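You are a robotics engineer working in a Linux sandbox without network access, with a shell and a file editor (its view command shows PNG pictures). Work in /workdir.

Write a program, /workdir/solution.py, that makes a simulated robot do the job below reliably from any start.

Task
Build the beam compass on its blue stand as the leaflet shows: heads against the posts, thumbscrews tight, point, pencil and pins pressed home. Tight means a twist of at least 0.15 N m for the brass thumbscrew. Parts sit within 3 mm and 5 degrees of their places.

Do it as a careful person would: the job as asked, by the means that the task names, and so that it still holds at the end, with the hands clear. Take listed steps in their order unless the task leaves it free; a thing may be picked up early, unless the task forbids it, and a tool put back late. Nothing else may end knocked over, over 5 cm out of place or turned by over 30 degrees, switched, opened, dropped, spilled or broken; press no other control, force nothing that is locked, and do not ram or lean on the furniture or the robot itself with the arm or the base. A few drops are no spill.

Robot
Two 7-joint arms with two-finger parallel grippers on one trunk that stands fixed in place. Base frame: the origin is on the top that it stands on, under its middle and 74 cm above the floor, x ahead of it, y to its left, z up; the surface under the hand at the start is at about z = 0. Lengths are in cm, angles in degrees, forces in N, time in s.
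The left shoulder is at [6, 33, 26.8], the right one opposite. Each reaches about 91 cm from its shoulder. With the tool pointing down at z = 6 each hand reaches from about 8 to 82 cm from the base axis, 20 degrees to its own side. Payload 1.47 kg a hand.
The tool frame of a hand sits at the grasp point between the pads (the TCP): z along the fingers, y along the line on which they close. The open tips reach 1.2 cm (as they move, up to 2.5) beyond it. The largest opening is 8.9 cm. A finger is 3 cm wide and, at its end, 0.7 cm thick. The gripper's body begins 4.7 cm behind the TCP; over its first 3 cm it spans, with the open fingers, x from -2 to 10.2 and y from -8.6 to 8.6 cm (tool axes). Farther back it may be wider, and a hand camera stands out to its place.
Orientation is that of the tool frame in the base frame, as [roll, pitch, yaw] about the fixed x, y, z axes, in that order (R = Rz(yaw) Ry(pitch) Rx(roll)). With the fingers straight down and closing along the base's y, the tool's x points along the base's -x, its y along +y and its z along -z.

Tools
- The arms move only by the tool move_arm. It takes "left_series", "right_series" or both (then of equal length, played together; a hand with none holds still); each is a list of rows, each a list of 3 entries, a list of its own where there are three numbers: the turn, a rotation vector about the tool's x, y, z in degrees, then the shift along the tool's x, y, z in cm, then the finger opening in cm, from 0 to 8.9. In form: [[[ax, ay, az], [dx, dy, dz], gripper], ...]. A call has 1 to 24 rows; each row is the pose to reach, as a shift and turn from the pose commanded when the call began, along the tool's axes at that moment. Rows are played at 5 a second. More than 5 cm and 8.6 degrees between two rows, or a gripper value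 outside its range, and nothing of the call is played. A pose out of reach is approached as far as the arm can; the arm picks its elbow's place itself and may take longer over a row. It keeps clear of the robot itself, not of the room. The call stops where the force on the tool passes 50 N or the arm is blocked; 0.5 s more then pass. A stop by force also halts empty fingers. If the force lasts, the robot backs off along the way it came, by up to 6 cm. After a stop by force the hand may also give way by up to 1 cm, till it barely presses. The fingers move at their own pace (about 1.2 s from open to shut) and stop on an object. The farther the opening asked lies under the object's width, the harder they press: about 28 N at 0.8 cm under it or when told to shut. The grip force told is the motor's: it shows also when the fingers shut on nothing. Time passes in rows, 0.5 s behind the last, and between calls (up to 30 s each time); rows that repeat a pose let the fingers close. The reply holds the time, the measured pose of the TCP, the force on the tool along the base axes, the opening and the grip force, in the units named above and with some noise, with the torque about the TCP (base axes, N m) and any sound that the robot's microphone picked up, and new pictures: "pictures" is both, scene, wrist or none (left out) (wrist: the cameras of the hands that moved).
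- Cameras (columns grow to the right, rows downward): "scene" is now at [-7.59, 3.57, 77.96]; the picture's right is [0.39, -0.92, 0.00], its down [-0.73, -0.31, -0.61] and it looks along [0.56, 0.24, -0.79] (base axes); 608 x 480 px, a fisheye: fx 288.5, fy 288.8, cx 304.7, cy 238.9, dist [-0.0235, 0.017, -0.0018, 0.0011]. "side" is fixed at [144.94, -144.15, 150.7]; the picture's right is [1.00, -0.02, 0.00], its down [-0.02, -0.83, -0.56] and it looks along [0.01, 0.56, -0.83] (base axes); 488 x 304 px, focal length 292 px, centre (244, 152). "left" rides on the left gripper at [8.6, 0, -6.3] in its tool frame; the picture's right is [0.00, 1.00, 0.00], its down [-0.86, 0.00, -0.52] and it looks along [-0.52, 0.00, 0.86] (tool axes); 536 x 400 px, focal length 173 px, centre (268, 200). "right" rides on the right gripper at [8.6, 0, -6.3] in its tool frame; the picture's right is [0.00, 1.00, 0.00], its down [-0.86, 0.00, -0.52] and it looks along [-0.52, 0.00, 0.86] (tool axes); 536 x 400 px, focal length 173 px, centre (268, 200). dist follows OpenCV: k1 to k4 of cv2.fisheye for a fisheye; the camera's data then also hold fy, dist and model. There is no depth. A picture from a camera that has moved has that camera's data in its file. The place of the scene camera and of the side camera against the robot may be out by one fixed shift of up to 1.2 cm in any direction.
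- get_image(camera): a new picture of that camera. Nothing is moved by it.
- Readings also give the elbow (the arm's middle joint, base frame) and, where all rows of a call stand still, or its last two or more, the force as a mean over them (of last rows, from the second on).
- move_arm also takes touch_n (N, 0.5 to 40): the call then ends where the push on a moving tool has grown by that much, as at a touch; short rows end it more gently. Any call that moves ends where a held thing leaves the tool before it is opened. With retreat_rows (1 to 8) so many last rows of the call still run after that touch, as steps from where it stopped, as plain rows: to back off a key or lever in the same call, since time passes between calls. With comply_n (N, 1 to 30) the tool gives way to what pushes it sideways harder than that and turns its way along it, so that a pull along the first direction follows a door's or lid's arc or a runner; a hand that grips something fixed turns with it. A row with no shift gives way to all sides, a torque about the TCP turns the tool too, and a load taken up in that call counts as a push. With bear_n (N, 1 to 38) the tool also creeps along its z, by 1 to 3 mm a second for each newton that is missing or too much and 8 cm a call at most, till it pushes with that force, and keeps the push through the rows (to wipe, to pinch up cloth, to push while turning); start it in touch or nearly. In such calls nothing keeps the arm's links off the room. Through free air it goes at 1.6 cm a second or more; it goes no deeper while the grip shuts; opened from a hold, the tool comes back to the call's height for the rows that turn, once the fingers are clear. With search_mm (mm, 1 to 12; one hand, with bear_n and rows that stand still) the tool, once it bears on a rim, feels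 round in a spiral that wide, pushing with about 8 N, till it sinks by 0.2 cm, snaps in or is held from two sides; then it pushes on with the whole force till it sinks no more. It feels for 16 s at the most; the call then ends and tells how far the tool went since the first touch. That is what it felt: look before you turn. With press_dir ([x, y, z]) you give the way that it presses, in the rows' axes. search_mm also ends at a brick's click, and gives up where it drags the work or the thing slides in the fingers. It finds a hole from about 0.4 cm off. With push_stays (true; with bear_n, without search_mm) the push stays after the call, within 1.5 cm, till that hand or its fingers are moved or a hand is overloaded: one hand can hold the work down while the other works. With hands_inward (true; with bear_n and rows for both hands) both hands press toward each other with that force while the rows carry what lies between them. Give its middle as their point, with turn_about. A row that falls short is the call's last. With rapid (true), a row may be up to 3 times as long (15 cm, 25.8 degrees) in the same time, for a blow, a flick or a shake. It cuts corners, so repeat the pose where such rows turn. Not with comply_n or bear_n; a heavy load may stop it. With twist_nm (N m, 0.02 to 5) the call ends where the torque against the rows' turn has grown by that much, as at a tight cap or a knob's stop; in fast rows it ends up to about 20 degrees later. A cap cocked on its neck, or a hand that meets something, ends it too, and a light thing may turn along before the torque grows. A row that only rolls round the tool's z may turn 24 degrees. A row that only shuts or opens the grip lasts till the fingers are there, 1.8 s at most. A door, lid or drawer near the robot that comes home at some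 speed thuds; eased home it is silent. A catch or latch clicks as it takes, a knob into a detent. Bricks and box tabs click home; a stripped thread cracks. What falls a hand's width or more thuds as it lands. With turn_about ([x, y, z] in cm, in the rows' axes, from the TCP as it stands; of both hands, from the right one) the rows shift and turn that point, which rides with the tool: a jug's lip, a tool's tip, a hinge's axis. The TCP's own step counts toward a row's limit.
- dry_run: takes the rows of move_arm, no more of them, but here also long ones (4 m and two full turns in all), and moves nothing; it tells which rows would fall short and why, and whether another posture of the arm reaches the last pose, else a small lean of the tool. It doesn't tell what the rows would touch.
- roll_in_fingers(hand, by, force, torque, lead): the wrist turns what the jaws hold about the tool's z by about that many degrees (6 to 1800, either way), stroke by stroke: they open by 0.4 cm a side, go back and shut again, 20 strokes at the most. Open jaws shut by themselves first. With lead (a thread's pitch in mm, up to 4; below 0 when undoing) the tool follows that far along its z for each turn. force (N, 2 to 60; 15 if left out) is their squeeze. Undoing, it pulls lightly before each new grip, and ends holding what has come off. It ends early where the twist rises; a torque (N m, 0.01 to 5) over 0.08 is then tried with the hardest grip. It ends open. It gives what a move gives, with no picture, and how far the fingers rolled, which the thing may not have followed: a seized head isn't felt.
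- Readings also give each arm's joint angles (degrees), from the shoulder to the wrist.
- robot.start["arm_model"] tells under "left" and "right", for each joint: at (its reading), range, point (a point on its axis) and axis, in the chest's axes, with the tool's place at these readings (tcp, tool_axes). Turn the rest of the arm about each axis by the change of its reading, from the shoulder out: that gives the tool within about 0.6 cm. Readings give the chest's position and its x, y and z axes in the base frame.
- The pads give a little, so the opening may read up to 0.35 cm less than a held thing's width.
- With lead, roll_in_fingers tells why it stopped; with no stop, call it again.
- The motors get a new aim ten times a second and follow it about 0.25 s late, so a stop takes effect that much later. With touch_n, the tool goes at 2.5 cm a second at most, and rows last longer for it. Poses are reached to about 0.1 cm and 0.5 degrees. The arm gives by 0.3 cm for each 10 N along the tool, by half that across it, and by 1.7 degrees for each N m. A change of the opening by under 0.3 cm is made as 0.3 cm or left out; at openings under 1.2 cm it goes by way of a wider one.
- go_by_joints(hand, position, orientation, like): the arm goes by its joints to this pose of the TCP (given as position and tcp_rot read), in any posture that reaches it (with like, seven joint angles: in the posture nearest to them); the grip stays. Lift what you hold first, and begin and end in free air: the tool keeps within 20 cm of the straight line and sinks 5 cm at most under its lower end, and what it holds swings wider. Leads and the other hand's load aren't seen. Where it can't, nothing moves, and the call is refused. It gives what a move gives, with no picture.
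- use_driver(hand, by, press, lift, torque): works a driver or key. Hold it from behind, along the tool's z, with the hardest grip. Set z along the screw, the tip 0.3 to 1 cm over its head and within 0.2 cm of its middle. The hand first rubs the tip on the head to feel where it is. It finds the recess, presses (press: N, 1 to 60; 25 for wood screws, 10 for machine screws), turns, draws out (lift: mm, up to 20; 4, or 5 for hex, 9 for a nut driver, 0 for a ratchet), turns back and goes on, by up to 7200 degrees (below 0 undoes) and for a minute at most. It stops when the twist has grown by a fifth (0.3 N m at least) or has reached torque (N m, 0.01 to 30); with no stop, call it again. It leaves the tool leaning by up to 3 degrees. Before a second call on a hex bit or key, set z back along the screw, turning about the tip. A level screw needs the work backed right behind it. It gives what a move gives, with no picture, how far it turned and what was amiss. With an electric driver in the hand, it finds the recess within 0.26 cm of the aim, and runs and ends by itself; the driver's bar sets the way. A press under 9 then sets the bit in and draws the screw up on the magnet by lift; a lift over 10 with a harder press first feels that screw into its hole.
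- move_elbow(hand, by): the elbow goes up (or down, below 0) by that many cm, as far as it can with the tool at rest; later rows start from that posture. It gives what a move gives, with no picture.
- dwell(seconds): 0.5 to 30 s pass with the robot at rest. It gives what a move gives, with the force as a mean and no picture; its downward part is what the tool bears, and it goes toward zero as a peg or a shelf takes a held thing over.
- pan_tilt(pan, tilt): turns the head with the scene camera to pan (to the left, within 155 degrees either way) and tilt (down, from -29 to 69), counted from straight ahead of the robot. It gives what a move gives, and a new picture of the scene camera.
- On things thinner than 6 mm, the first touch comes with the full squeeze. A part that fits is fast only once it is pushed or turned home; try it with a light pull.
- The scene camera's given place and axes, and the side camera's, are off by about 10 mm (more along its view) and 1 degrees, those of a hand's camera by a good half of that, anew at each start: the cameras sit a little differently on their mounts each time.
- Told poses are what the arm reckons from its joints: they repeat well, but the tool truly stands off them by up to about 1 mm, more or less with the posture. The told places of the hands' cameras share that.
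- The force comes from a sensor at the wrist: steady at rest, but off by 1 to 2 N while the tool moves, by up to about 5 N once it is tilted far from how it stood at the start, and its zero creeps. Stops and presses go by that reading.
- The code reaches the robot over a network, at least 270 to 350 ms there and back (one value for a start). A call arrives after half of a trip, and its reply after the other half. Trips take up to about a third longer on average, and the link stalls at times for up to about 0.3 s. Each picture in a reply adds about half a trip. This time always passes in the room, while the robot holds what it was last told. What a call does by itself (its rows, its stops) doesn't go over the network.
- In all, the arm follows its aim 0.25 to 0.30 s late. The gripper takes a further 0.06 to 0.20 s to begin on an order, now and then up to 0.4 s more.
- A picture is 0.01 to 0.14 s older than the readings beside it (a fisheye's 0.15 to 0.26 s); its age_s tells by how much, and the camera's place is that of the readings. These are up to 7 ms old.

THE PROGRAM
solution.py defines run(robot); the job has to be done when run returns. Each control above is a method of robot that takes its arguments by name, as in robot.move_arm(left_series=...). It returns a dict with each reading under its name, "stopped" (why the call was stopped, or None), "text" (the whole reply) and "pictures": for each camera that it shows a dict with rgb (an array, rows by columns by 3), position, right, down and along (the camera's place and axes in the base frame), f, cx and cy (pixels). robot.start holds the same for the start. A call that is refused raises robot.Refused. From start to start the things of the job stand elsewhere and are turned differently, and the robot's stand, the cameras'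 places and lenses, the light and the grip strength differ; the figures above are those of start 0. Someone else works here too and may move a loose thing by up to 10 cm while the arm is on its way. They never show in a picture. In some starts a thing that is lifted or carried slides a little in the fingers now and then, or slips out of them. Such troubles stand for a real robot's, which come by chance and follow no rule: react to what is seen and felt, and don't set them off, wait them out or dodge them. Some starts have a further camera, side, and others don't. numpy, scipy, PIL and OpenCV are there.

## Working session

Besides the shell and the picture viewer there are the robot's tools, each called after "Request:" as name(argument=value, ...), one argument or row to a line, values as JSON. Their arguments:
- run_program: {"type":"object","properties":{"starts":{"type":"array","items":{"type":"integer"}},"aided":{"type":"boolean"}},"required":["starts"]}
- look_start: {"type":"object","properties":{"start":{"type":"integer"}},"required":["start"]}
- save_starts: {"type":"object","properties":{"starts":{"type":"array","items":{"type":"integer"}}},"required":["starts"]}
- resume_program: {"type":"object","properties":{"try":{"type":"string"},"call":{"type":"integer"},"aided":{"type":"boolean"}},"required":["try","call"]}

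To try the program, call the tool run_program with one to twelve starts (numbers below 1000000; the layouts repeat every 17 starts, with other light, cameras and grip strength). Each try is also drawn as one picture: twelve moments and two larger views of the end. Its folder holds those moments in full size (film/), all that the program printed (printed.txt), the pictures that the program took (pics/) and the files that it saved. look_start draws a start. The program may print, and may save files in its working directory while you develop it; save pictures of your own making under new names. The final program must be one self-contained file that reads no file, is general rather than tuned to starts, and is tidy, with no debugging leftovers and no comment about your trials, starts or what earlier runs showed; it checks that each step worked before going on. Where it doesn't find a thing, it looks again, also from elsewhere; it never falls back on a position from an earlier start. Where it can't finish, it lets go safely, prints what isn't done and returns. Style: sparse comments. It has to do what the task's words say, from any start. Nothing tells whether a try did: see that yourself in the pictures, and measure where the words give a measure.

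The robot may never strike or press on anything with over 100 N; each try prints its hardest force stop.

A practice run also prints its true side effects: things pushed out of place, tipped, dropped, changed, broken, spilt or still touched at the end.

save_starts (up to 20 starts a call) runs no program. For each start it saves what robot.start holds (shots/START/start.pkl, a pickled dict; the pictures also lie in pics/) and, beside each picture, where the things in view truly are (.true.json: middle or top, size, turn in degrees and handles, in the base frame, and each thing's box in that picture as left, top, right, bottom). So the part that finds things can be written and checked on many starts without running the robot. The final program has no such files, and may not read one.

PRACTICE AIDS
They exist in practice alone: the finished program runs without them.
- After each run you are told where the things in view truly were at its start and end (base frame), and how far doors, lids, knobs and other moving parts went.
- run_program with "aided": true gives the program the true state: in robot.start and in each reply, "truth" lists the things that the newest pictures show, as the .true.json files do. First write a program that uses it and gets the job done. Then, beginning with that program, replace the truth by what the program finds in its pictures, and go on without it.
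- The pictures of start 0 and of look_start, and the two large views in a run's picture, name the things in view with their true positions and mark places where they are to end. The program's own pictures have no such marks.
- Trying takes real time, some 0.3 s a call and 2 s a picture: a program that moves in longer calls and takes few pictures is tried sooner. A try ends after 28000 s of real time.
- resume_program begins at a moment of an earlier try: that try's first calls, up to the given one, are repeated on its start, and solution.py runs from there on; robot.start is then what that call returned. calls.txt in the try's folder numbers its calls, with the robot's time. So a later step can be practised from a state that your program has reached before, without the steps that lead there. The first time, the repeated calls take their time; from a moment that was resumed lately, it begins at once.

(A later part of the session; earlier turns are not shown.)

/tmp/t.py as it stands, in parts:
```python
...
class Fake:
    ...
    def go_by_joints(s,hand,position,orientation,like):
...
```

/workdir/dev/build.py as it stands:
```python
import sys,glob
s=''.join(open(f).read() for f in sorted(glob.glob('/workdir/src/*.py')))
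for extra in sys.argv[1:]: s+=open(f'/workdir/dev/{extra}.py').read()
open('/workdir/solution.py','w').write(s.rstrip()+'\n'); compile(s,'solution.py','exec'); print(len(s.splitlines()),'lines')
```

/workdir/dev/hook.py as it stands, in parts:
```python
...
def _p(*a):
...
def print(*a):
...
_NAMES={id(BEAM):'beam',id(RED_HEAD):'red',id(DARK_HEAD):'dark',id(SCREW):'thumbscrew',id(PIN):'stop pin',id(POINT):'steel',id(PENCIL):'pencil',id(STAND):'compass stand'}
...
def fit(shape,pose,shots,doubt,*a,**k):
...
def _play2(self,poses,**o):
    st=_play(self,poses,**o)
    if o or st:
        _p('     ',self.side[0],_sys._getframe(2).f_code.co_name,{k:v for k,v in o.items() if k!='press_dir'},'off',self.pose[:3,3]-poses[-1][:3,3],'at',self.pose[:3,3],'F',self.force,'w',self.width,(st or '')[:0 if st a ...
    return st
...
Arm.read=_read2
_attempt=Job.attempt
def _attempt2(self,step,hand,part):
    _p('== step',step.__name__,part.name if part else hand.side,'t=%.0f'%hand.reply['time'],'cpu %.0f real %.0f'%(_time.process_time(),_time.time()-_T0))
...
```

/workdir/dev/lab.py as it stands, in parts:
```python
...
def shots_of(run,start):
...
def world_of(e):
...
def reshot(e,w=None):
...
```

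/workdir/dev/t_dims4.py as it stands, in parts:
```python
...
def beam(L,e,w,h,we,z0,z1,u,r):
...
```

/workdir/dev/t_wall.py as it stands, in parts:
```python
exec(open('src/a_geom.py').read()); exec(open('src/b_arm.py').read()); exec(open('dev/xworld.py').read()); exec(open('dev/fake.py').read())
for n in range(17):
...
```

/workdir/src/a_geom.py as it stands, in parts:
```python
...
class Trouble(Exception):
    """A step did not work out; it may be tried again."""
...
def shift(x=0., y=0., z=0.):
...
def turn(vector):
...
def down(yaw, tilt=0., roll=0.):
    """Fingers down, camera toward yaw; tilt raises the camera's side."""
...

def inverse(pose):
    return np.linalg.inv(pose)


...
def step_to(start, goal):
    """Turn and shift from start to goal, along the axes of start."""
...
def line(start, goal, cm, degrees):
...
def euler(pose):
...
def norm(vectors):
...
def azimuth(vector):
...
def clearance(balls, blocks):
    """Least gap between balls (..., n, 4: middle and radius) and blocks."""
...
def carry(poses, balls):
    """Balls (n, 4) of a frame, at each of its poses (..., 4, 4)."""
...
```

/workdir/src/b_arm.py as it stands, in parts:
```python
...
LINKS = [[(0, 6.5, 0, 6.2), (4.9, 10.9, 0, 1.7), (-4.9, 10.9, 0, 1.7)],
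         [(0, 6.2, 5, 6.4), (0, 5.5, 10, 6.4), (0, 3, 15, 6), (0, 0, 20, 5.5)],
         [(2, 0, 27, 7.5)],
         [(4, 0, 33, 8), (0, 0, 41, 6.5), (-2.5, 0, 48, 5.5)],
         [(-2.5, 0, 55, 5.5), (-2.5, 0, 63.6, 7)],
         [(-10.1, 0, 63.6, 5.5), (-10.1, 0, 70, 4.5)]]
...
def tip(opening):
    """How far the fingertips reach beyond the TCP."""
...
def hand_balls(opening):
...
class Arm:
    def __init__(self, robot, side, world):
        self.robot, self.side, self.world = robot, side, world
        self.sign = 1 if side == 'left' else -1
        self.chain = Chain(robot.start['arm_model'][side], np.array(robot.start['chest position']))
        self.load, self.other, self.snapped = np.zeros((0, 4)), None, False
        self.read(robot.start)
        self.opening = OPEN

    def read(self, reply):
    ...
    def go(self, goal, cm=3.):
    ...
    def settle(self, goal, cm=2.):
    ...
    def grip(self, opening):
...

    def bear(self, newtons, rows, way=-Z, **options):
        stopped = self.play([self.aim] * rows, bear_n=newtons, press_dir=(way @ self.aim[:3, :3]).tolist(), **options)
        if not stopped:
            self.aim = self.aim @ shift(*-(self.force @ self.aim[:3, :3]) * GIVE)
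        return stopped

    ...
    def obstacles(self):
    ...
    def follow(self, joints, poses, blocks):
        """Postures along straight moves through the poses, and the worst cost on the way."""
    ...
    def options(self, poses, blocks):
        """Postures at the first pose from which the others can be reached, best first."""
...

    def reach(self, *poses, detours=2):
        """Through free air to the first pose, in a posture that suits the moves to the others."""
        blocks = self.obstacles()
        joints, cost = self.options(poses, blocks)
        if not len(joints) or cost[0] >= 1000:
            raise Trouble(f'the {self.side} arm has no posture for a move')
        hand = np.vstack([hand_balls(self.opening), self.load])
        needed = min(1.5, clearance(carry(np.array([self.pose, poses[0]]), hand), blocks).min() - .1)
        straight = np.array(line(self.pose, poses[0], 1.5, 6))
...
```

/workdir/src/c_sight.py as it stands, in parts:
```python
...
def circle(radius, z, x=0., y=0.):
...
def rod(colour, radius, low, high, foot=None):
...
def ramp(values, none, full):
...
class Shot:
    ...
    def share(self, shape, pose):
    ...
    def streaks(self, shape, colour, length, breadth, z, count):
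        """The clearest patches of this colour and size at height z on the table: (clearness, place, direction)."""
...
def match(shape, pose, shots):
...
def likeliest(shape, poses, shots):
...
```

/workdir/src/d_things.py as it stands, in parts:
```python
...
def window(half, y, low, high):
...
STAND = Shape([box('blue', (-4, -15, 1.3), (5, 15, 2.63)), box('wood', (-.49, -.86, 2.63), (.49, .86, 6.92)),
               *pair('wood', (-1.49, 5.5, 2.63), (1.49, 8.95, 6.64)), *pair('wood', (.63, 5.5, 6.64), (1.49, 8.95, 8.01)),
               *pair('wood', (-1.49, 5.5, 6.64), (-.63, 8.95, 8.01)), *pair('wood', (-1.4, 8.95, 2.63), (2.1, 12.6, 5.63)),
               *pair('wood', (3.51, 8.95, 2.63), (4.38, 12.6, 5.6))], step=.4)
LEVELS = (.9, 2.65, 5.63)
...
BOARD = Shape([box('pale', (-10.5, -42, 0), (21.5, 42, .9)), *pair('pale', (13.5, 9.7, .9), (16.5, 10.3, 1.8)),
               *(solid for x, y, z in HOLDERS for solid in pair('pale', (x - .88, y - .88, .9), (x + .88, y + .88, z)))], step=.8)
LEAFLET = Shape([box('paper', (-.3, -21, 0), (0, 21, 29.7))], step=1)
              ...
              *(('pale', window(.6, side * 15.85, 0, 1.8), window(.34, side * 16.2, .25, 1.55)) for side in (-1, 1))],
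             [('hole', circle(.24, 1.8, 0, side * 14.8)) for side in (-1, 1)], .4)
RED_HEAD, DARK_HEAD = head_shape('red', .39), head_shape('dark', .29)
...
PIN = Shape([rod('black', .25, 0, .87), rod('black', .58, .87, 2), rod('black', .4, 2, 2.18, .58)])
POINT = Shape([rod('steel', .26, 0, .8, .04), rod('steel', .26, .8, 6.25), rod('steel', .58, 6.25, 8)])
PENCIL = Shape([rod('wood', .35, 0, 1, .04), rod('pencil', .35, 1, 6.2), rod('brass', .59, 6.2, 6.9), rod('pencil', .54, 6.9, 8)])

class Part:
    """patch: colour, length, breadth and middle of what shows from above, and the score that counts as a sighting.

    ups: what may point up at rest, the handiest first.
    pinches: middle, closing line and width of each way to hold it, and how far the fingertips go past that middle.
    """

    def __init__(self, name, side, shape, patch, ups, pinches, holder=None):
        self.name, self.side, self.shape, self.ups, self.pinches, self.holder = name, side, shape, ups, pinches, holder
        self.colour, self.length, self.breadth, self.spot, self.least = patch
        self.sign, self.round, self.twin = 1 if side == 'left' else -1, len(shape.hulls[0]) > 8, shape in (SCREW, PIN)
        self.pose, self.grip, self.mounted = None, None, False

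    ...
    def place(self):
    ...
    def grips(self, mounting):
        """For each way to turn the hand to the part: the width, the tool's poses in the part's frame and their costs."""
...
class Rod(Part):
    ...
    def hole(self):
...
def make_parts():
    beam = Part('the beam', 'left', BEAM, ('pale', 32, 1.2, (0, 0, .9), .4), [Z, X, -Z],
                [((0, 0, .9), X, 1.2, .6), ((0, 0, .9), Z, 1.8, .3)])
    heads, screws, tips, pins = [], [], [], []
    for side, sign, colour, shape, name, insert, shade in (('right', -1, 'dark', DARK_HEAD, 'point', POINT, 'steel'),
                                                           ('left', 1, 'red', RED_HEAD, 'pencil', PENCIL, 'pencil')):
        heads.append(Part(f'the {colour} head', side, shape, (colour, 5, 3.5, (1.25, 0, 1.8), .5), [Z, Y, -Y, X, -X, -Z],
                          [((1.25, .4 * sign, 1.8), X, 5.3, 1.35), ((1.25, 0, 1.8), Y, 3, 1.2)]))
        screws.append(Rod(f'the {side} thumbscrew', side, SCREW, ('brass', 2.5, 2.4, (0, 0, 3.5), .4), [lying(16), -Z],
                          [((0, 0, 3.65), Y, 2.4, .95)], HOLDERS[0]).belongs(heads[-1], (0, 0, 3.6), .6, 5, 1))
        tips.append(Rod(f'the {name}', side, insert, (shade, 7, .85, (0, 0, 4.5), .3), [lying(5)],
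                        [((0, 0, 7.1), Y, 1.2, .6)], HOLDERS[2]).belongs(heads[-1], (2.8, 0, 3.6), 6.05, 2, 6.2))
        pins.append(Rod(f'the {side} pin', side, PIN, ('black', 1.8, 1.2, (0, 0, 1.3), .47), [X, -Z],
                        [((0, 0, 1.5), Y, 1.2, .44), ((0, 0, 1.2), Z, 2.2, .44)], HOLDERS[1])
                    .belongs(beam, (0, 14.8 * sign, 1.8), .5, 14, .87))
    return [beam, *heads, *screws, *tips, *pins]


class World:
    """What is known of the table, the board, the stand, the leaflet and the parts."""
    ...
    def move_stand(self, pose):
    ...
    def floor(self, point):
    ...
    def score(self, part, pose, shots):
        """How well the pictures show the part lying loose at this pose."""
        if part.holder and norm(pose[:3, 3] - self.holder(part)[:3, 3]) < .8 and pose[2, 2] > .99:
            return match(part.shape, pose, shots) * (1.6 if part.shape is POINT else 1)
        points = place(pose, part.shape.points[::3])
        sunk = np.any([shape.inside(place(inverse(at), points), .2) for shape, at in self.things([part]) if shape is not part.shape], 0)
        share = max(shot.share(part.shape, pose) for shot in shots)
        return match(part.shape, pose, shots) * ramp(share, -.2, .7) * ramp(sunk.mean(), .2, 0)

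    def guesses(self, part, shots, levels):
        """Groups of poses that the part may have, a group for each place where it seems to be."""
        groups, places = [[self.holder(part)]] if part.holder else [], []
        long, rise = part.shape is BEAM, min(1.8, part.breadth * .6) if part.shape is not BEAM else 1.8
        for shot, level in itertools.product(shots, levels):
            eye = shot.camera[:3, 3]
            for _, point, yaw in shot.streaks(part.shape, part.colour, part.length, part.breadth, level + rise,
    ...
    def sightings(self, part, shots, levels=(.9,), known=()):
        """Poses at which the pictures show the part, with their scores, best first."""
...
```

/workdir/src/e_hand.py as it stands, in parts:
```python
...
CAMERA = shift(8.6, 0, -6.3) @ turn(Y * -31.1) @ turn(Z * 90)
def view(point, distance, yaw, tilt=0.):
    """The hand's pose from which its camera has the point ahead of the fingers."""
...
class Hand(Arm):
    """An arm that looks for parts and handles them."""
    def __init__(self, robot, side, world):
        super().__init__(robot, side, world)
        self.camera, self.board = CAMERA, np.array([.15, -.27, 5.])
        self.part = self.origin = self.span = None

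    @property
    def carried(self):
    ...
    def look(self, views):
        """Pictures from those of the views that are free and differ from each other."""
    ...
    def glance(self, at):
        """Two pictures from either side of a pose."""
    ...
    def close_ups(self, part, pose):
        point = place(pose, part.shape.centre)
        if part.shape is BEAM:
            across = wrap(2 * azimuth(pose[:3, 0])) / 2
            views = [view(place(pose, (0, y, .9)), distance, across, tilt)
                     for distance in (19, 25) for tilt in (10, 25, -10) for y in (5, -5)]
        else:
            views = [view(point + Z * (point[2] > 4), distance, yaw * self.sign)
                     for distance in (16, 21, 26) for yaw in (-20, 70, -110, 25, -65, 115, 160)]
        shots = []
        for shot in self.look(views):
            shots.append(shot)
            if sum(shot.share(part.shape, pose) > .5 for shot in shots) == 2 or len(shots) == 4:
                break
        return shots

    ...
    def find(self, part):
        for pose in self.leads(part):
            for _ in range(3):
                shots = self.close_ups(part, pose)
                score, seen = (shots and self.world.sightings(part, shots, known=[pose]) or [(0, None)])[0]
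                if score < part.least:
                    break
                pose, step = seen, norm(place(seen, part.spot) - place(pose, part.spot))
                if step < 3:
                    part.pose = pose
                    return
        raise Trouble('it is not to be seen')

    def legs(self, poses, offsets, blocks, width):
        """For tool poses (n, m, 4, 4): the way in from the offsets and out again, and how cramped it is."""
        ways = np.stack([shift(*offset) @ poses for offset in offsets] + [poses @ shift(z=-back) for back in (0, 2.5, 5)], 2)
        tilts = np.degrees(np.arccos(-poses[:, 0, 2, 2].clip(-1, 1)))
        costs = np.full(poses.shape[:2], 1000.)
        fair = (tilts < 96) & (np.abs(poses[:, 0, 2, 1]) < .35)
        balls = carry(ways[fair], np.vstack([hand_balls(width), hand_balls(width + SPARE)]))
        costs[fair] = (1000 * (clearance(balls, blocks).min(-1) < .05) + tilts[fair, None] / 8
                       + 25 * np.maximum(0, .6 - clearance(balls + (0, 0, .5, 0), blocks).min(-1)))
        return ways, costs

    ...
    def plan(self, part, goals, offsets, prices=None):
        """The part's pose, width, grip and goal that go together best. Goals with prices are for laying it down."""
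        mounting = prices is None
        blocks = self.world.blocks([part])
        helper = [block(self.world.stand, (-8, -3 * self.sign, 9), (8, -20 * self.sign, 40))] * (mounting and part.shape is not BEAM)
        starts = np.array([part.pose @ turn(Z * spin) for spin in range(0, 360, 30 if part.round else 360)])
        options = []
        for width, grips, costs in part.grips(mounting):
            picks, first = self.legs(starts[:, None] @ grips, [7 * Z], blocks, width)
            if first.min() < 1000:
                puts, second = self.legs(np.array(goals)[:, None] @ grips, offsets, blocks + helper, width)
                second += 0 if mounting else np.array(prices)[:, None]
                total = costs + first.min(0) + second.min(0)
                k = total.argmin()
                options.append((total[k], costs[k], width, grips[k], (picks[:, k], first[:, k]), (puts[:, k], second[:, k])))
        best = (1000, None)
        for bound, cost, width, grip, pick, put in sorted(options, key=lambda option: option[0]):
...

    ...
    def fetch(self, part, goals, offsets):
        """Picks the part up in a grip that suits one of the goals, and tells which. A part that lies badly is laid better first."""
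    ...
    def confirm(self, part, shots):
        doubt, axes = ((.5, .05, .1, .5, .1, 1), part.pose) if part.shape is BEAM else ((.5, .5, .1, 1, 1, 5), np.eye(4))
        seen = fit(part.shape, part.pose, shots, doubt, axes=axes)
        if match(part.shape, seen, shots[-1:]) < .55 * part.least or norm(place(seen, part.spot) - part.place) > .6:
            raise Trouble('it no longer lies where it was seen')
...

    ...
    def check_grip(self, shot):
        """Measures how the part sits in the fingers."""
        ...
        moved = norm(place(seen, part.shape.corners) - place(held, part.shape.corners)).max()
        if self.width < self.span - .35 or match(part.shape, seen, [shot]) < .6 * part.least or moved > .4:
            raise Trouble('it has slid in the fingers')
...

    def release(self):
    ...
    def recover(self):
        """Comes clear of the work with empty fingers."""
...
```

```bash
cd /workdir && cp -r src d/src_v1 && python3 - <<'E'
import re
def sub(f,a,b):
    s=open(f).read(); assert s.count(a)==1,(f,a,s.count(a)); open(f,'w').write(s.replace(a,b))
B='src/b_arm.py'
s=open(B).read()
i=s.index("    def reach(self, *poses, detours=2):")
s=s[:i]+'''    def hop(self, *poses):
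        """Straight or by the joints to the first pose, in a posture that suits the moves to the others; tells if it went."""
        blocks = self.obstacles()
        joints, cost = self.options(poses, blocks)
        if not len(joints) or cost[0] >= 1000:
            return False
        hand = np.vstack([hand_balls(self.opening), self.load])
        needed = min(1.5, clearance(carry(np.array([self.pose, poses[0]]), hand), blocks).min() - .1)
        straight = np.array(line(self.pose, poses[0], 1.5, 6))
        if (clearance(carry(straight, hand), blocks).min() > needed and self.joints[0] > 15
                and self.follow(self.joints[None], (self.pose,) + poses, blocks)[1][0] < cost[0] + 4):
            self.go(poses[0], 4.)
            return True
        joints, cost = joints[cost < cost[0] + 40][:16], cost[cost < cost[0] + 40][:16]
        track = self.joints + np.linspace(0, 1, 25)[:, None, None] * (joints - self.joints)
        body = self.chain.body(track)
        room, shoulder = clearance(body, blocks), clearance(body[..., :len(LINKS[0]), :], blocks).min(0)
        free = ((room.min(0) > np.minimum(min(1, room[0, 0] - .3), shoulder - .3))
                & (clearance(carry(self.chain.pose(track), hand), blocks).min(0) > needed))
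        cost = cost + np.abs(joints - self.joints).max(1) / 15 + 4 * np.maximum(0, np.minimum(3, shoulder) - room.min(0)) ** 2
        for posture in joints[free][np.argsort(cost[free])][:3]:
            with contextlib.suppress(self.robot.Refused):
                self.read(self.robot.go_by_joints(hand=self.side, position=poses[0][:3, 3].tolist(),
                                                  orientation=euler(poses[0]), like=posture.tolist()))
                if self.reply['stopped']:
                    raise Trouble(f'the {self.side} arm was stopped: {self.reply["stopped"]}')
                self.aim = poses[0]
                return True
        return False

    def reach(self, *poses):
        """Through free air to the first pose, by a detour if need be."""
        if self.hop(*poses):
            return
        above = shift(z=np.clip(30 - poses[0][2, 3], 0, 12)) @ poses[0]
        aside = shift(*self.home[:3, 3] - above[:3, 3]) @ above
        self.go(shift(z=np.clip(24 - self.pose[2, 3], 0, 10)) @ self.pose)
        for detour in ((), (above, *poses), (self.home,), (aside,), (above, *poses)):
            if (not detour or self.hop(*detour)) and self.hop(*poses):
                return
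        raise Trouble(f'the {self.side} arm finds no free way')

    def park(self):
        if np.abs(self.pose - self.home).max() > .5:
            self.reach(self.home)

'''
open(B,'w').write(s)
sub(B,"        self.sign = 1 if side == 'left' else -1\n","        self.sign = 1 if side == 'left' else -1\n        self.home = shift(40, 38 * self.sign, 28) @ down(0)\n")
sub(B,"    def bear(self, newtons",'''    def touch(self, at, above=1., below=.6):
        """Lowers the fingertips on to something; tells how far above the pose they met it."""
        self.settle(shift(z=above) @ at)
        if not self.move(shift(z=-below) @ at, cm=.12, hold=1, touch_n=3):
            raise Trouble(f'the {self.side} hand feels nothing where it should')
        return (self.pose - at)[2, 3]

    def bear(self, newtons''')

D='src/d_things.py'
sub(D,"rod('steel', .58, 6.25, 8)])","rod('steel', .58, 6.25, 7.82),\n               rod('steel', .45, 7.82, 7.95, .58)])")
sub(D,"rod('pencil', .54, 6.9, 8)])","rod('pencil', .54, 6.9, 7.77),\n                rod('pencil', .4, 7.77, 7.93, .54)])")
sub(D,"""             [('hole', circle(.24, 1.8, 0, side * 14.8)) for side in (-1, 1)], .4)""",
"""             [mark for side in (-1, 1) for mark in (('hole', circle(.24, 1.8, 0, side * 14.8)),
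                                                    ('hole', place(turn(Z * 90), window(1, side * .6, 0, .4))))], .4)""")
sub(D,'''    """patch: colour, length, breadth and middle of what shows from above, and the score that counts as a sighting.

''','''    """patch: colour, length, breadth and middle of what shows from above.

    scores: the least match that counts as a sighting, and that confirms a known pose.
''')
sub(D,"shape, patch, ups, pinches, holder=None):","shape, patch, scores, ups, pinches, holder=None):")
sub(D,"self.colour, self.length, self.breadth, self.spot, self.least = patch","(self.colour, self.length, self.breadth, self.spot), (self.least, self.faint) = patch, scores")
sub(D,"self.pose, self.grip, self.mounted = None, None, False","self.pose, self.grip, self.mounted, self.tries = None, None, False, 0")
sub(D,"('pale', 32, 1.2, (0, 0, .9), .4), [Z, X, -Z],","('pale', 32, 1.2, (0, 0, .9)), (.38, .25), [Z, X, -X, -Z],")
sub(D,"(colour, 5, 3.5, (1.25, 0, 1.8), .5),","(colour, 5, 3.5, (1.25, 0, 1.8)), (.5, .35),")
sub(D,"('brass', 2.5, 2.4, (0, 0, 3.5), .4),","('brass', 2.5, 2.4, (0, 0, 3.5)), (.38, .24),")
sub(D,"(shade, 7, .85, (0, 0, 4.5), .3),","(shade, 7, .85, (0, 0, 4.5)), scores,")
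sub(D,"('black', 1.8, 1.2, (0, 0, 1.3), .47),","('black', 1.8, 1.2, (0, 0, 1.3)), (.47, .2),")
sub(D,"""    for side, sign, colour, shape, name, insert, shade in (('right', -1, 'dark', DARK_HEAD, 'point', POINT, 'steel'),
                                                           ('left', 1, 'red', RED_HEAD, 'pencil', PENCIL, 'pencil')):""",
"""    for side, sign, colour, shape, name, insert, shade, scores in (
            ('right', -1, 'dark', DARK_HEAD, 'point', POINT, 'steel', (.42, .11)),
            ('left', 1, 'red', RED_HEAD, 'pencil', PENCIL, 'pencil', (.3, .2))):""")
sub(D,"(1.6 if part.shape is POINT else 1)","(2 if part.shape is POINT else 1)")
sub(D,"""        share = max(shot.share(part.shape, pose) for shot in shots)
        return match(part.shape, pose, shots) * ramp(share, -.2, .7) * ramp(sunk.mean(), .2, 0)
""","""        share = max(shot.share(part.shape, pose) for shot in shots)
        height = points[:, 2].min() - min(self.floor(point) for point in place(pose, part.shape.corners[::6]))
        return match(part.shape, pose, shots) * ramp(share, -.2, .7) * ramp(sunk.mean(), .2, 0) * ramp(height, -.9, -.4)

    def grounded(self, part, pose):
        \"\"\"The pose set down on the floor under it, if it nearly is.\"\"\"
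        height = place(pose, part.shape.corners)[:, 2].min() - self.floor(place(pose, part.spot))
        return shift(z=-height) @ pose if abs(height) < .4 else pose
""")

H='src/e_hand.py'
sub(H,"""                     for distance in (19, 25) for tilt in (10, 25, -10) for y in (5, -5)]""",
"""                     for distance in (19, 25) for y, tilt in ((5, 20), (-5, -10), (-5, 30), (5, -5), (0, 8))]""")
sub(H,"""        costs[fair] = (1000 * (clearance(balls, blocks).min(-1) < .05) + tilts[fair, None] / 8
                       + 25 * np.maximum(0, .6 - clearance(balls + (0, 0, .5, 0), blocks).min(-1)))
""","""        room, beside = (clearance(balls + (0, 0, lift, 0), blocks).min(-1) for lift in (0, .5))
        costs[fair] = 1000 * ((room < .05) | (beside < .35)) + tilts[fair, None] / 8 + 25 * np.maximum(0, .7 - beside)
""")
sub(H,"""        for width, grips, costs in part.grips(mounting):
""","""        for width, grips, costs in part.grips(mounting):
            costs = costs + self.chance.uniform(0, 12 * part.tries)
""")
sub(H,"        self.part = self.origin = self.span = None\n","        self.part = self.origin = self.span = None\n        self.chance = np.random.default_rng(0)\n")
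sub(H,"                    part.pose = pose\n                    return","                    part.pose = self.world.grounded(part, pose)\n                    return")
sub(H,"((.5, .5, .1, 1, 1, 5), np.eye(4))","((.5, .5, .02, 1, 1, 5), np.eye(4))")
sub(H,"< .55 * part.least or","< part.faint or")
sub(H,"< .6 * part.least or","< part.faint or")
E
cat > src/f_job.py <<'E'

# ---------------------------------------------------------------- the job

BEAM_SEAT, HEAD_SEAT, POST = 6.7, 5.9, 10.45
TAPS = sorted((.15 * (i + j / 2) * X + .13 * j * Y for i in range(-2, 3) for j in range(-2, 3) if abs(i + j) < 3), key=norm)
NUDGES = [.15 * (x * X + z * Z) for x, z in ((0, 0), (0, 1), (0, -1), (1, 0), (-1, 0))]
TWIST = .22


class Job:
    def __init__(self, robot):
        self.robot, self.world = robot, World()
        left, right = (Hand(robot, side, self.world) for side in ('left', 'right'))
        left.other, right.other = right, left
        self.hands = {'left': left, 'right': right}
        self.beam, self.tight = self.world.parts[0], set()

    def survey(self, hand):
        """Wide pictures of this hand's side, in which the stand is found."""
        world, sign = self.world, hand.sign
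        shots = []
        for y, distance, yaw in ((20, 33, 0), (32, 30, 90), (5, 33, 0), (15, 28, 45), (-10, 33, 0)):
            shots += hand.look([view((42, y * sign, 1), distance, yaw * sign, 15)])
            if len(shots) < 2:
                continue
            guesses = [shift(*point[:2]) @ turn(Z * (yaw + spin)) @ shift(-.5)
                       for shot in shots for _, point, yaw in shot.streaks(STAND, 'blue', 30, 9, 2.63, 1) for spin in (90, -90)]
            stands = [fit(STAND, guess, shots, (2, 2, .5, .3, .3, 3), (12, 10, 8, 6, 4, 3, 2)) for guess in guesses]
            if world.stand is not None:
                stands.append(fit(STAND, world.stand, shots, (.5, .5, .3, .3, .3, 1.5)))
            if stands and match(STAND, stand := likeliest(STAND, stands, shots)[0], shots) > .3:
                world.move_stand(upright(stand))
                return shots
        raise Trouble('the stand is not to be seen')

    def scan(self, hand, shots):
        for part in self.world.parts:
            if part.side == hand.side and not part.mounted:
                score, pose = (self.world.sightings(part, shots) or [(0, None)])[0]
                if score > part.least:
                    part.pose = pose

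    def get_bearings(self, hand, _):
        """Learns from the stand how the camera sits on the hand, and finds the things on this side."""
        world, sign = self.world, hand.sign
        hand.park()
        wide = self.survey(hand)
        if world.board is None:
            world.board = world.stand
            guesses = [world.board @ shift(-12.6, y, .9) @ turn(Y * -30) for y in range(-12, 13, 3)]
            world.leaflet = likeliest(LEAFLET, [fit(LEAFLET, guess, wide, (1, 3, .1, .1, 1, 2), (12, 8, 5, 3, 2)) for guess in guesses], wide)[0]
        views = ((4, 24, 0, 10), (6, 22, 90, -5), (3, 22, -90, 0), (9, 20, -120, 55), (5, 22, -45, -15))
        shots = wide + list(hand.look(view(place(world.stand, (.5, y * sign, 3)), distance, yaw * sign, tilt)
                                      for y, distance, yaw, tilt in views))
        stand = world.stand
        for reaches in ((12, 10, 8, 6, 4), (3, 2, 1.5, 1, 1, 1)):
            stand = fit(STAND, stand, shots, (2, 2, .1, .05, .05, 2), reaches, camera=(1,) * 6)
        if len(shots) < 5 or match(STAND, stand, shots) < .33:
            hand.camera = CAMERA
            raise Trouble('the pictures of the stand do not agree')
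        world.stand = upright(stand)
        world.board = upright(fit(BOARD, stand, wide, (.5, .5, .01, .01, .01, .3)))
        self.scan(hand, wide)

    def locate(self, shots, part=None):
        """Measures the stand and a part on it afresh, but for their known heights; tells how well the part matches."""
        stand = fit(STAND, self.world.stand, shots, (.5, .5, .3, .3, .3, 1.5), (6, 4, 3, 2, 1.5, 1, 1))
        if match(STAND, stand, shots) < .2:
            raise Trouble('the stand is not where it was')
        self.world.move_stand(upright(stand))
        if part:
            doubt, seat = ((.1, .3, .15, .7, .3, .3), BEAM_SEAT) if part is self.beam else ((.15, .3, .15, 1, 1, 1), HEAD_SEAT)
            seen = fit(part.shape, shift(z=stand[2, 3]) @ part.pose, shots, doubt, axes=stand)
            part.pose = shift(z=seat - seen[2, 3]) @ seen
            return match(part.shape, seen, shots)

    def on_stand(self, pose):
        return inverse(self.world.stand) @ pose

    def fingertips(self, y, z, yaw):
        return self.world.stand @ shift(0, y, z + tip(0)) @ down(yaw)

    @contextlib.contextmanager
    def holding(self, hand):
        """The hand presses the beam into its post."""
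        at = self.fingertips(6.7 * hand.sign, BEAM_SEAT + 1.8, 90 * hand.sign)
        hand.reach(shift(z=6) @ at, at)
        hand.grip(0)
        try:
            hand.touch(at)
            hand.bear(15, 10, push_stays=True, comply_n=1)
            yield
        finally:
            hand.move(shift(z=7) @ hand.aim, 2.)
            hand.park()

    def seat_beam(self, hand, beam):
        seats = [shift(z=BEAM_SEAT) @ turn(Z * spin) for spin in (0, 180)]
        seat = self.on_stand(hand.fetch(beam, [self.world.stand @ seat for seat in seats], [5 * Z]))

        def at(offset):
            return self.world.stand @ shift(*offset) @ seat @ beam.grip

        def lower(offset):
            hand.go(shift(z=BEAM_SEAT + 2 - hand.carried[2, 3]) @ hand.aim, 1.)
            hand.settle(at(offset + 2 * Z))
            hand.move(at(offset - .6 * Z), cm=.15, hold=0, touch_n=4, comply_n=1.5)
            hand.bear(6, 8, comply_n=1)
            return hand.carried[2, 3] - BEAM_SEAT

        hand.reach(at(5 * Z), at(0 * Z))
        shots = hand.glance(at(5 * Z))
        self.locate(shots)
        hand.check_grip(shots[-1])
        hand.go(at(3 * Z))
        offset, misses, heights = np.zeros(3), [0, 0], {}
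        while (height := lower(offset)) > .2:
            heights[tuple(offset)] = height
            axis = int(height < .9)
            misses[axis] += 1
            if misses[axis] > 4:
                if lower(np.array(min(heights, key=heights.get))) > .9:
                    raise Trouble('it does not go down into the posts')
                break
            offset[axis] = (-1) ** misses[axis] * .2 * math.ceil(misses[axis] / 2)
        hand.release()
        beam.pose = self.world.stand @ seats[0]
        shots = hand.glance(hand.aim @ shift(z=-2))
        if self.locate(shots, beam) < beam.faint or norm(self.on_stand(beam.pose)[:2, 3]) > .3:
            raise Trouble('it does not sit in the posts')
        top = self.fingertips(0, BEAM_SEAT + 1.8, azimuth(hand.pose[:3, 0]) - azimuth(self.world.stand[:3, 0]))
        hand.grip(0)
        height = hand.touch(top)
        hand.go(shift(z=6) @ top)
        if height > .2:
            raise Trouble('its notch is not over the key')
        beam.mounted = True

    def gap(self, head):
        return self.on_stand(head.pose)[1, 3] * head.sign - POST

    def slide_head(self, hand, head):
        outward = self.world.stand[:3, 1] * head.sign

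        def seat():
            return self.beam.pose @ shift(0, POST * head.sign - self.on_stand(self.beam.pose)[1, 3], HEAD_SEAT - BEAM_SEAT)

        def at(out):
            return shift(*out * outward) @ seat() @ head.grip

        def out():
            return (hand.pose - at(0))[:3, 3] @ outward

        def along(goal):
            return shift(*(goal - out()) * outward) @ hand.aim

        if not head.mounted:
            hand.fetch(head, [seat()], [8.2 * outward + 5 * Z, 8.2 * outward])
            hand.reach(shift(z=5) @ at(8.2), at(8.2), at(0))
            with self.holding(hand.other):
                shots = hand.glance(shift(z=4) @ at(8.2))
                hand.check_grip(shots[-1])
                hand.go(at(8.2))
                shots.append(hand.shot())
                self.locate(shots, self.beam)
                hand.check_grip(shots[-1])
                for nudge in NUDGES:
                    hand.settle(shift(*nudge) @ at(7.8))
                    hand.move(along(5.5), cm=.15, hold=1, touch_n=4)
                    for newtons in (5, 8, 11):
                        if out() > 6:
                            hand.bear(newtons, 8, -outward, comply_n=1)
                    if out() < 6:
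                        break
                    hand.move(along(7.8), cm=.3)
                else:
                    raise Trouble('it does not go on to the beam')
                for newtons in (4, 4, 6, 6, 8, 10):
                    if out() > .25:
                        hand.move(along(-.5), cm=.15, hold=1, touch_n=newtons, comply_n=1.5)
                hand.release()
                head.mounted = True
        self.close_gap(hand, head)

    def close_gap(self, hand, head):
        """Looks whether the head touches its post, and pushes it there with the fingertips if not."""
        def beside(out):
            return self.fingertips((POST + 3.1 + out) * head.sign, 8.7, 90 * head.sign)

        for _ in range(3):
            hand.reach(shift(z=7) @ beside(0), beside(0))
            if self.locate(hand.glance(shift(z=7) @ beside(0)), head) < head.faint:
                head.mounted = False
                raise Trouble(f'{head.name} is not on the beam')
            if self.gap(head) < .15 + .03 * head.tries:
                return
            start = beside(self.gap(head) + .7)
            hand.grip(0)
            hand.go(shift(z=7) @ start)
            with self.holding(hand.other):
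                if not hand.move(start, cm=.4, touch_n=4):
                    hand.move(beside(-.5), cm=.1, hold=0, touch_n=4)
                    hand.go(hand.aim @ shift(.7))
                hand.go(shift(z=7) @ hand.aim)
        raise Trouble(f'{head.name} does not reach its post')

    def insert(self, hand, rod):
        goals = [rod.hole @ shift(z=-rod.entry) @ turn(Z * spin) for spin in range(0, 360, 30)]
        spin = inverse(rod.hole) @ hand.fetch(rod, goals, [(rod.entry + 5) * Z]) @ shift(z=rod.entry)

        def at(offset):
            return rod.hole @ shift(*offset) @ spin @ rod.grip

        def depth():
            return -(inverse(rod.hole) @ hand.carried)[2, 3]

        hand.reach(at(5 * Z), at(-rod.entry * Z), at(-rod.entry * Z) @ shift(z=-5))
        with self.holding(hand.other):
            shots = hand.glance(at(4.5 * Z) @ shift(z=-3 * (1 + hand.pose[2, 2])))
            hand.check_grip(shots[-1])
            hand.go(at(4.5 * Z))
            hand.go(at(1.5 * Z))
            shots.append(hand.shot())
            self.locate(shots, rod.base)
            hand.check_grip(shots[-1])
            hand.snapped = False
            for offset in TAPS:
                hand.settle(at(offset + .6 * Z))
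                unloaded = hand.force[2]
                if hand.move(at(offset - .8 * Z), cm=.1, hold=0, touch_n=2.5):
                    if depth() < -.3:
                        raise Trouble('it has slid in the fingers')
                    hand.bear(max(1, rod.push + unloaded), 8)
                if depth() > .27:
                    break
                hand.go(shift(z=.6) @ hand.aim)
            else:
                raise Trouble('it does not find its hole')
            if rod.entry > 1:
                hand.move(at(offset - rod.entry * Z), cm=.3, touch_n=6)
            hand.release()
            rod.mounted = True

    def inspect(self, hand, rod, yaw, spins=()):
        """Looks whether the rod stands in its hole; tells the hand's pose with the fingertips on it once it is home."""
        length = rod.shape.corners[:, 2].max()

        def top():
            x, y, _ = place(rod.pose, length * Z)
            return shift(x, y, rod.hole[2, 3] - rod.home + length + tip(0)) @ down(azimuth(self.world.stand[:3, 0]) + yaw)

        rise = max(0, (rod.pose - rod.hole)[2, 3] + rod.home - 1)
        hand.reach(shift(z=6 + rise) @ top(), top(), *(top() @ turn(Z * spin) for spin in spins))
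        shots = hand.glance(shift(z=6 + rise) @ top())
        self.locate(shots, rod.base)
        depths = -(inverse(rod.hole) @ rod.pose)[2, 3], rod.entry, rod.home
        rod.pose = likeliest(rod.shape, [fit(rod.shape, rod.hole @ shift(z=-depth), shots, (.1, .1, .3, 2, 2, .1))
                                         for depth in depths], shots)[0]
        if match(rod.shape, rod.pose, shots) < max(rod.faint, .2):
            rod.mounted = False
            raise Trouble('it does not stand in its hole')
        return top()

    def wind(self, hand, top, way, strokes):
        """Turns a thumbscrew about a fixed axis, so that its head keeps its place; tells whether it came tight."""
        start, end = (top @ turn(Z * spin * way) @ shift(z=1.05 + spin * way / 1500) for spin in (-75, 75))
        hand.grip(3.8)
        hand.go(shift(z=3) @ start)
        for _ in range(strokes):
            hand.settle(start)
            hand.grip(0)
            if hand.width < 2:
                raise Trouble('the fingers miss it')
            stopped = hand.move(end, hold=0, **({'twist_nm': TWIST} if way > 0 else {}))
            hand.grip(3.8)
            if stopped:
                break
        hand.go(shift(z=5) @ hand.aim, 2.)
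        return 'twist' in str(stopped)

    def tighten(self, hand, screw):
        head = screw.base
        if not screw.mounted:
            self.insert(hand, screw)
        top = self.inspect(hand, screw, 0, (75, -75))
        if self.gap(head) > .2:
            if screw in self.tight:
                self.wind(hand, top, -1, 2)
                self.tight.remove(screw)
            self.close_gap(hand, head)
            screw.pose = screw.hole @ shift(z=-screw.entry)
            top = self.inspect(hand, screw, 0, (75, -75))
        if self.wind(hand, shift(*-self.gap(head) * head.sign * self.world.stand[:3, 1]) @ top, 1, 16):
            self.tight.add(screw)
        top = self.inspect(hand, screw, 0)
        hand.grip(0)
        height = hand.touch(top)
        hand.go(shift(z=6) @ top)
        if screw not in self.tight or height > .22:
            raise Trouble('it has not come tight')
        if self.gap(head) > .22 + .03 * screw.tries:
            raise Trouble(f'{head.name} has crept from its post')

    def press(self, hand, rod):
        if not rod.mounted:
            self.insert(hand, rod)
        top = self.inspect(hand, rod, 90 * hand.sign)
        rise = max(0, (rod.pose - rod.hole)[2, 3] + rod.home)
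        hand.grip(0)
        hand.go(shift(z=3 + rise) @ top)
        with self.holding(hand.other):
            hand.touch(top, 1 + rise)
            for newtons in (14, 22, 30, 36, 40):
                hand.move(shift(z=-1.8 - (hand.pose - top)[2, 3]) @ hand.aim, cm=.1, hold=0, touch_n=newtons, comply_n=1)
                height = (hand.pose - top)[2, 3]
                if hand.snapped and height < .2:
                    break
            hand.go(shift(z=4) @ hand.aim, 1.)
        self.inspect(hand, rod, 90 * hand.sign)
        if height > .2 or not (hand.snapped or rod.tries):
            raise Trouble('it is not home')

    def attempt(self, step, hand, part):
        for tries in range(7):
            try:
                if tries:
                    hand.other.recover()
                    hand.recover()
                hand.other.park()
                if tries and part:
                    part.tries = tries
                    self.scan(hand, self.survey(hand))
                step(hand, part)
                return True
            except (Trouble, self.robot.Refused) as trouble:
                print(f'{part.name if part else "getting bearings"}: {trouble}')
        return False

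    def withdraw(self):
        for hand in self.hands.values():
            for move in (hand.recover, hand.park):
                with contextlib.suppress(Trouble, self.robot.Refused):
                    move()


def run(robot):
    job = Job(robot)
    parts = job.world.parts
    steps = [job.seat_beam] + [job.slide_head] * 2 + [job.tighten] * 2 + [job.press] * 4
    done = 0
    if all(job.attempt(job.get_bearings, hand, None) for hand in job.hands.values()):
        while done < len(parts) and job.attempt(steps[done], job.hands[parts[done].side], parts[done]):
            done += 1
    job.withdraw()
    print('Not mounted: ' + ', '.join(part.name for part in parts[done:]) if parts[done:] else 'The compass is built.')
E
python3 - <<'E'
f='/workdir/src/a_geom.py'; s=open(f).read()
s=s.replace('''def inverse(pose):''','''def upright(pose):
    """The pose set level on the table."""
    return shift(*pose[:2, 3]) @ turn(Z * azimuth(pose[:3, 0]))


def inverse(pose):''')
open(f,'w').write(s)
E
python3 dev/build.py hook; (python3 dev/t_plan2.py 0 1 2 3 4 5 6 7 8 > /tmp/p1.txt 2>&1 & python3 dev/t_plan2.py 9 10 11 12 13 14 15 16 > /tmp/p2.txt 2>&1; wait); grep -h "None\|Error" /tmp/p1.txt /tmp/p2.txt; grep -h "^5 " /tmp/p1.txt
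```

```text
1467 lines
0 the right pin          1.0s None
4 the dark head          0.2s None
5 the red head           0.2s None
6 the red head           0.2s None
6 the right thumbscrew   0.4s None
8 the red head           0.6s None
9 the left thumbscrew    0.3s None
10 the dark head          0.4s None
11 the red head           0.4s None
11 the right thumbscrew   0.3s None
11 the left pin           0.9s None
14 the right thumbscrew   0.3s None
5 the beam               0.5s (array([-180.,   -0.,  -90.]), 'put z', array([ 0.,  0., -1.]), 'x', array([ 0., -1.,  0.]), 'grip', array([0.  , 0.  , 2.84]))
5 the dark head          0.5s (array([-180.,   -0.,    9.]), 'put z', array([ 0.,  0., -1.]), 'x', array([0., 1., 0.]), 'grip', array([ 1.25, -0.85,  2.71]))
5 the red head           0.2s None
5 the right thumbscrew   1.6s (array([-180.,  -16.,   44.]), 'put z', array([ 0.,  1., -0.]), 'x', array([0., 0., 1.]), 'grip', array([1.59, 0.  , 4.55]))
5 the left thumbscrew    3.7s (array([-180.,   -0.,   -0.]), 'put z', array([ 0.,  0., -1.]), 'x', array([ 1., -0.,  0.]), 'grip', array([0.  , 0.  , 5.24]))
5 the point              4.2s (array([-180.,   -0.,   -0.]), 'put z', array([ 0.,  0., -1.]), 'x', array([-1.,  0.,  0.]), 'grip', array([0.45, 0.  , 9.04]))
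5 the pencil             3.5s (array([-180.,   -0.,   -0.]), 'put z', array([ 0.,  0., -1.]), 'x', array([ 1., -0.,  0.]), 'grip', array([-0.45,  0.  ,  9.04]))
5 the right pin          0.9s (array([-180.,   -0.,   87.]), 'put z', array([ 0.,  1., -0.]), 'x', array([0., 0., 1.]), 'grip', array([2.1, 0. , 2.4]))
5 the left pin           1.0s (array([180.,  -0., 106.]), 'put z', array([-0., -1., -0.]), 'x', array([-0., -0.,  1.]), 'grip', array([2.1, 0. , 2.4]))
```

```bash
cd /workdir && python3 - <<'E'
def sub(f,a,b):
    s=open(f).read(); assert s.count(a)==1,(f,a,s.count(a)); open(f,'w').write(s.replace(a,b))
sub('src/f_job.py',"return 'twist' in str(stopped)","return 'twist' in str(stopped) or 'torque' in str(stopped)")
sub('dev/hook.py',"'F',self.force,'w',self.width,","'F',self.force,'w',self.width,*(('M',self.reply[self.side+'_moment'],'spin %.0f'%step_to(self.pose,poses[-1])[0][2]) if 'twist_nm' in o else ()),")
sub('dev/hook.py',"(st or '')[:0 if st and 'as much as' in st else 110]","(st or '')[:0 if st and 'as much as' in st and 'twist_nm' not in o else 130]")
sub('dev/hook.py',"_attempt=Job.attempt\n",'''_init=Job.__init__
def _init2(self,robot):
    class R:
        def __getattr__(_,k): return getattr(robot,k)
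        def go_by_joints(_,**k):
            try: return robot.go_by_joints(**k)
            except robot.Refused as e: _p('      REFUSED',k['hand'],self.hands[k['hand']].joints,np.array(k['like']),str(e)[:150]); raise
    _init(self,R())
Job.__init__=_init2
_touch=Arm.touch
def _touch2(self,*a,**k):
    r=_touch(self,*a,**k); _p('      felt %.2f'%r,_sys._getframe(1).f_code.co_name); return r
Arm.touch=_touch2
_locate=Job.locate
def _locate2(self,shots,part=None):
    r=_locate(self,shots,part); T={t['name']:t['centre'] for s in shots for t in (s.truth or [])}
    if part and part is not self.beam:
        t=[v for k,v in T.items() if _NAMES[id(part.shape)] in k]
        _p('      gap %.2f'%self.gap(part),'true %.2f'%(abs(t[0][1]-T['compass stand'][1])-POST) if t and 'compass stand' in T else '')
    return r
Job.locate=_locate2
_attempt=Job.attempt
''')
E
python3 dev/build.py hook; cat > /tmp/a.py <<'E'
exec(open('/workdir/dev/lab.py').read())
for st,groups in ((0,[(0,1),(14,15),(16,17),(18,19),(20,),(27,28),(35,36),(45,46),(48,49)]),(2,[(14,15),(20,21),(22,23)])):
    L=shots_of(31,st)
    for g in groups:
        w=world_of(L[max(g[0],14)]); p=w.parts[0]; p.pose=None
        for n in g: L[n]['camera']=L[14]['camera']
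        S=[reshot(L[n],w) for n in g]; t0=time.time()
        f=w.sightings(p,S,LEVELS if len(g)==1 else (.9,)); t=[t for s in S for t in s.truth if 'beam' in t['name']][0]
        print(st,g,'%.1fs'%(time.time()-t0),[(round(float(a),2),(place(b,p.spot)-t['centre']).round(1).tolist(),b[2,:3].round().tolist()) for a,b in f[:3]])
E
python3 /tmp/a.py; cat dev/t_plan3.py
```

```text
1488 lines
0 (0, 1) 2.5s [(0.46, [-0.0, 0.0, -0.1], [-0.0, 0.0, 1.0]), (0.38, [-2.0, -4.9, -0.0], [0.0, 0.0, -1.0]), (0.25, [4.9, 12.6, -0.1], [0.0, 0.0, -1.0])]
0 (14, 15) 2.1s [(0.49, [-0.0, 0.0, -0.0], [0.0, -0.0, 1.0]), (0.1, [-6.2, -23.5, -0.1], [1.0, 0.0, 0.0]), (0.0, [-3.5, -6.3, -3.8], [0.0, 0.0, 1.0])]
0 (16, 17) 1.8s [(0.47, [-0.0, 0.1, -0.0], [0.0, 0.0, 1.0]), (0.09, [-21.2, -22.6, 0.3], [1.0, -0.0, -0.0]), (0.0, [6.1, 5.0, -1.8], [0.0, -0.0, -1.0])]
0 (18, 19) 1.8s [(0.48, [-0.0, 0.1, -0.0], [0.0, -0.0, 1.0]), (0.0, [6.1, 1.8, -1.8], [-0.0, -0.0, -1.0]), (0.0, [6.1, 5.3, -1.8], [-0.0, 0.0, -1.0])]
0 (20,) 2.1s [(0.41, [0.0, 0.6, 0.1], [0.0, 0.0, -1.0]), (0.35, [2.3, 6.3, 0.1], [0.0, 0.0, -1.0]), (0.22, [1.2, 3.3, -0.1], [0.0, -0.0, -1.0])]
0 (27, 28) 1.9s [(0.25, [5.0, 12.6, -0.2], [0.0, -0.0, -1.0]), (0.16, [0.1, -0.0, -0.2], [-0.0, 0.0, 1.0]), (0.11, [11.9, 60.5, -1.1], [0.0, -0.0, -1.0])]
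0 (35, 36) 1.7s [(0.48, [-0.1, 0.1, -0.0], [0.0, -0.0, 1.0]), (0.11, [-6.2, -23.0, 0.1], [1.0, 0.0, 0.0]), (0.0, [-3.6, -6.0, -4.1], [0.0, 0.0, 1.0])]
0 (45, 46) 1.7s [(0.41, [-0.2, -0.2, 0.0], [0.0, -0.0, 1.0]), (0.0, [5.9, 0.9, -1.4], [-0.0, -0.0, -1.0]), (0.0, [5.9, 5.4, -1.3], [-0.0, -0.0, -1.0])]
0 (48, 49) 1.8s [(0.43, [-0.1, 0.0, -0.0], [0.0, 0.0, 1.0]), (0.0, [6.1, 4.3, -1.5], [0.0, 0.0, -1.0]), (0.0, [-3.2, -5.7, -3.1], [0.0, 0.0, 1.0])]
2 (14, 15) 1.7s [(0.44, [0.1, 0.1, 0.0], [-0.0, 0.0, 1.0]), (0.09, [-13.3, 26.9, -0.1], [-1.0, -0.0, 0.0]), (0.0, [-0.7, 14.0, -3.4], [0.0, -0.0, 1.0])]
2 (20, 21) 1.9s [(0.44, [0.0, -0.0, 0.0], [0.0, 0.0, 1.0]), (0.17, [-9.2, 9.6, -0.4], [-1.0, 0.0, -0.0]), (0.09, [-9.4, 11.7, -0.4], [-1.0, 0.0, -0.0])]
2 (22, 23) 1.7s [(0.44, [0.1, 0.1, -0.0], [0.0, 0.0, 1.0]), (0.12, [-4.9, 21.9, -1.2], [-1.0, -0.0, 0.0]), (0.0, [-0.7, 14.1, -3.5], [0.0, -0.0, 1.0])]
import sys; A=sys.argv; __name__='x'; exec(open('dev/t_plan2.py').read())
job=world_of(int(A[1])); w=job.world; p=w.parts[int(A[2])]; h=job.hands[p.side]
w.parts[0].pose=w.stand@shift(z=6.7)
print(v6(p.pose))
for width,grips,costs in p.grips(True):
  for spin in range(0,360,p.symmetry):
    at=p.pose@turn(Z*spin)@grips
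    if at[0,2,2]>-.5: continue
    hand=np.vstack([hand_balls(width),hand_balls(width+SPARE)])
    for b in w.blocks([p]):
        c=clearance(carry(at,hand),[b])
        if c.min()<.3: print(spin,b[0][:3,3],b[1],c)
    print('effort',h.effort(shift(z=7)@at[0],at[0]))
```

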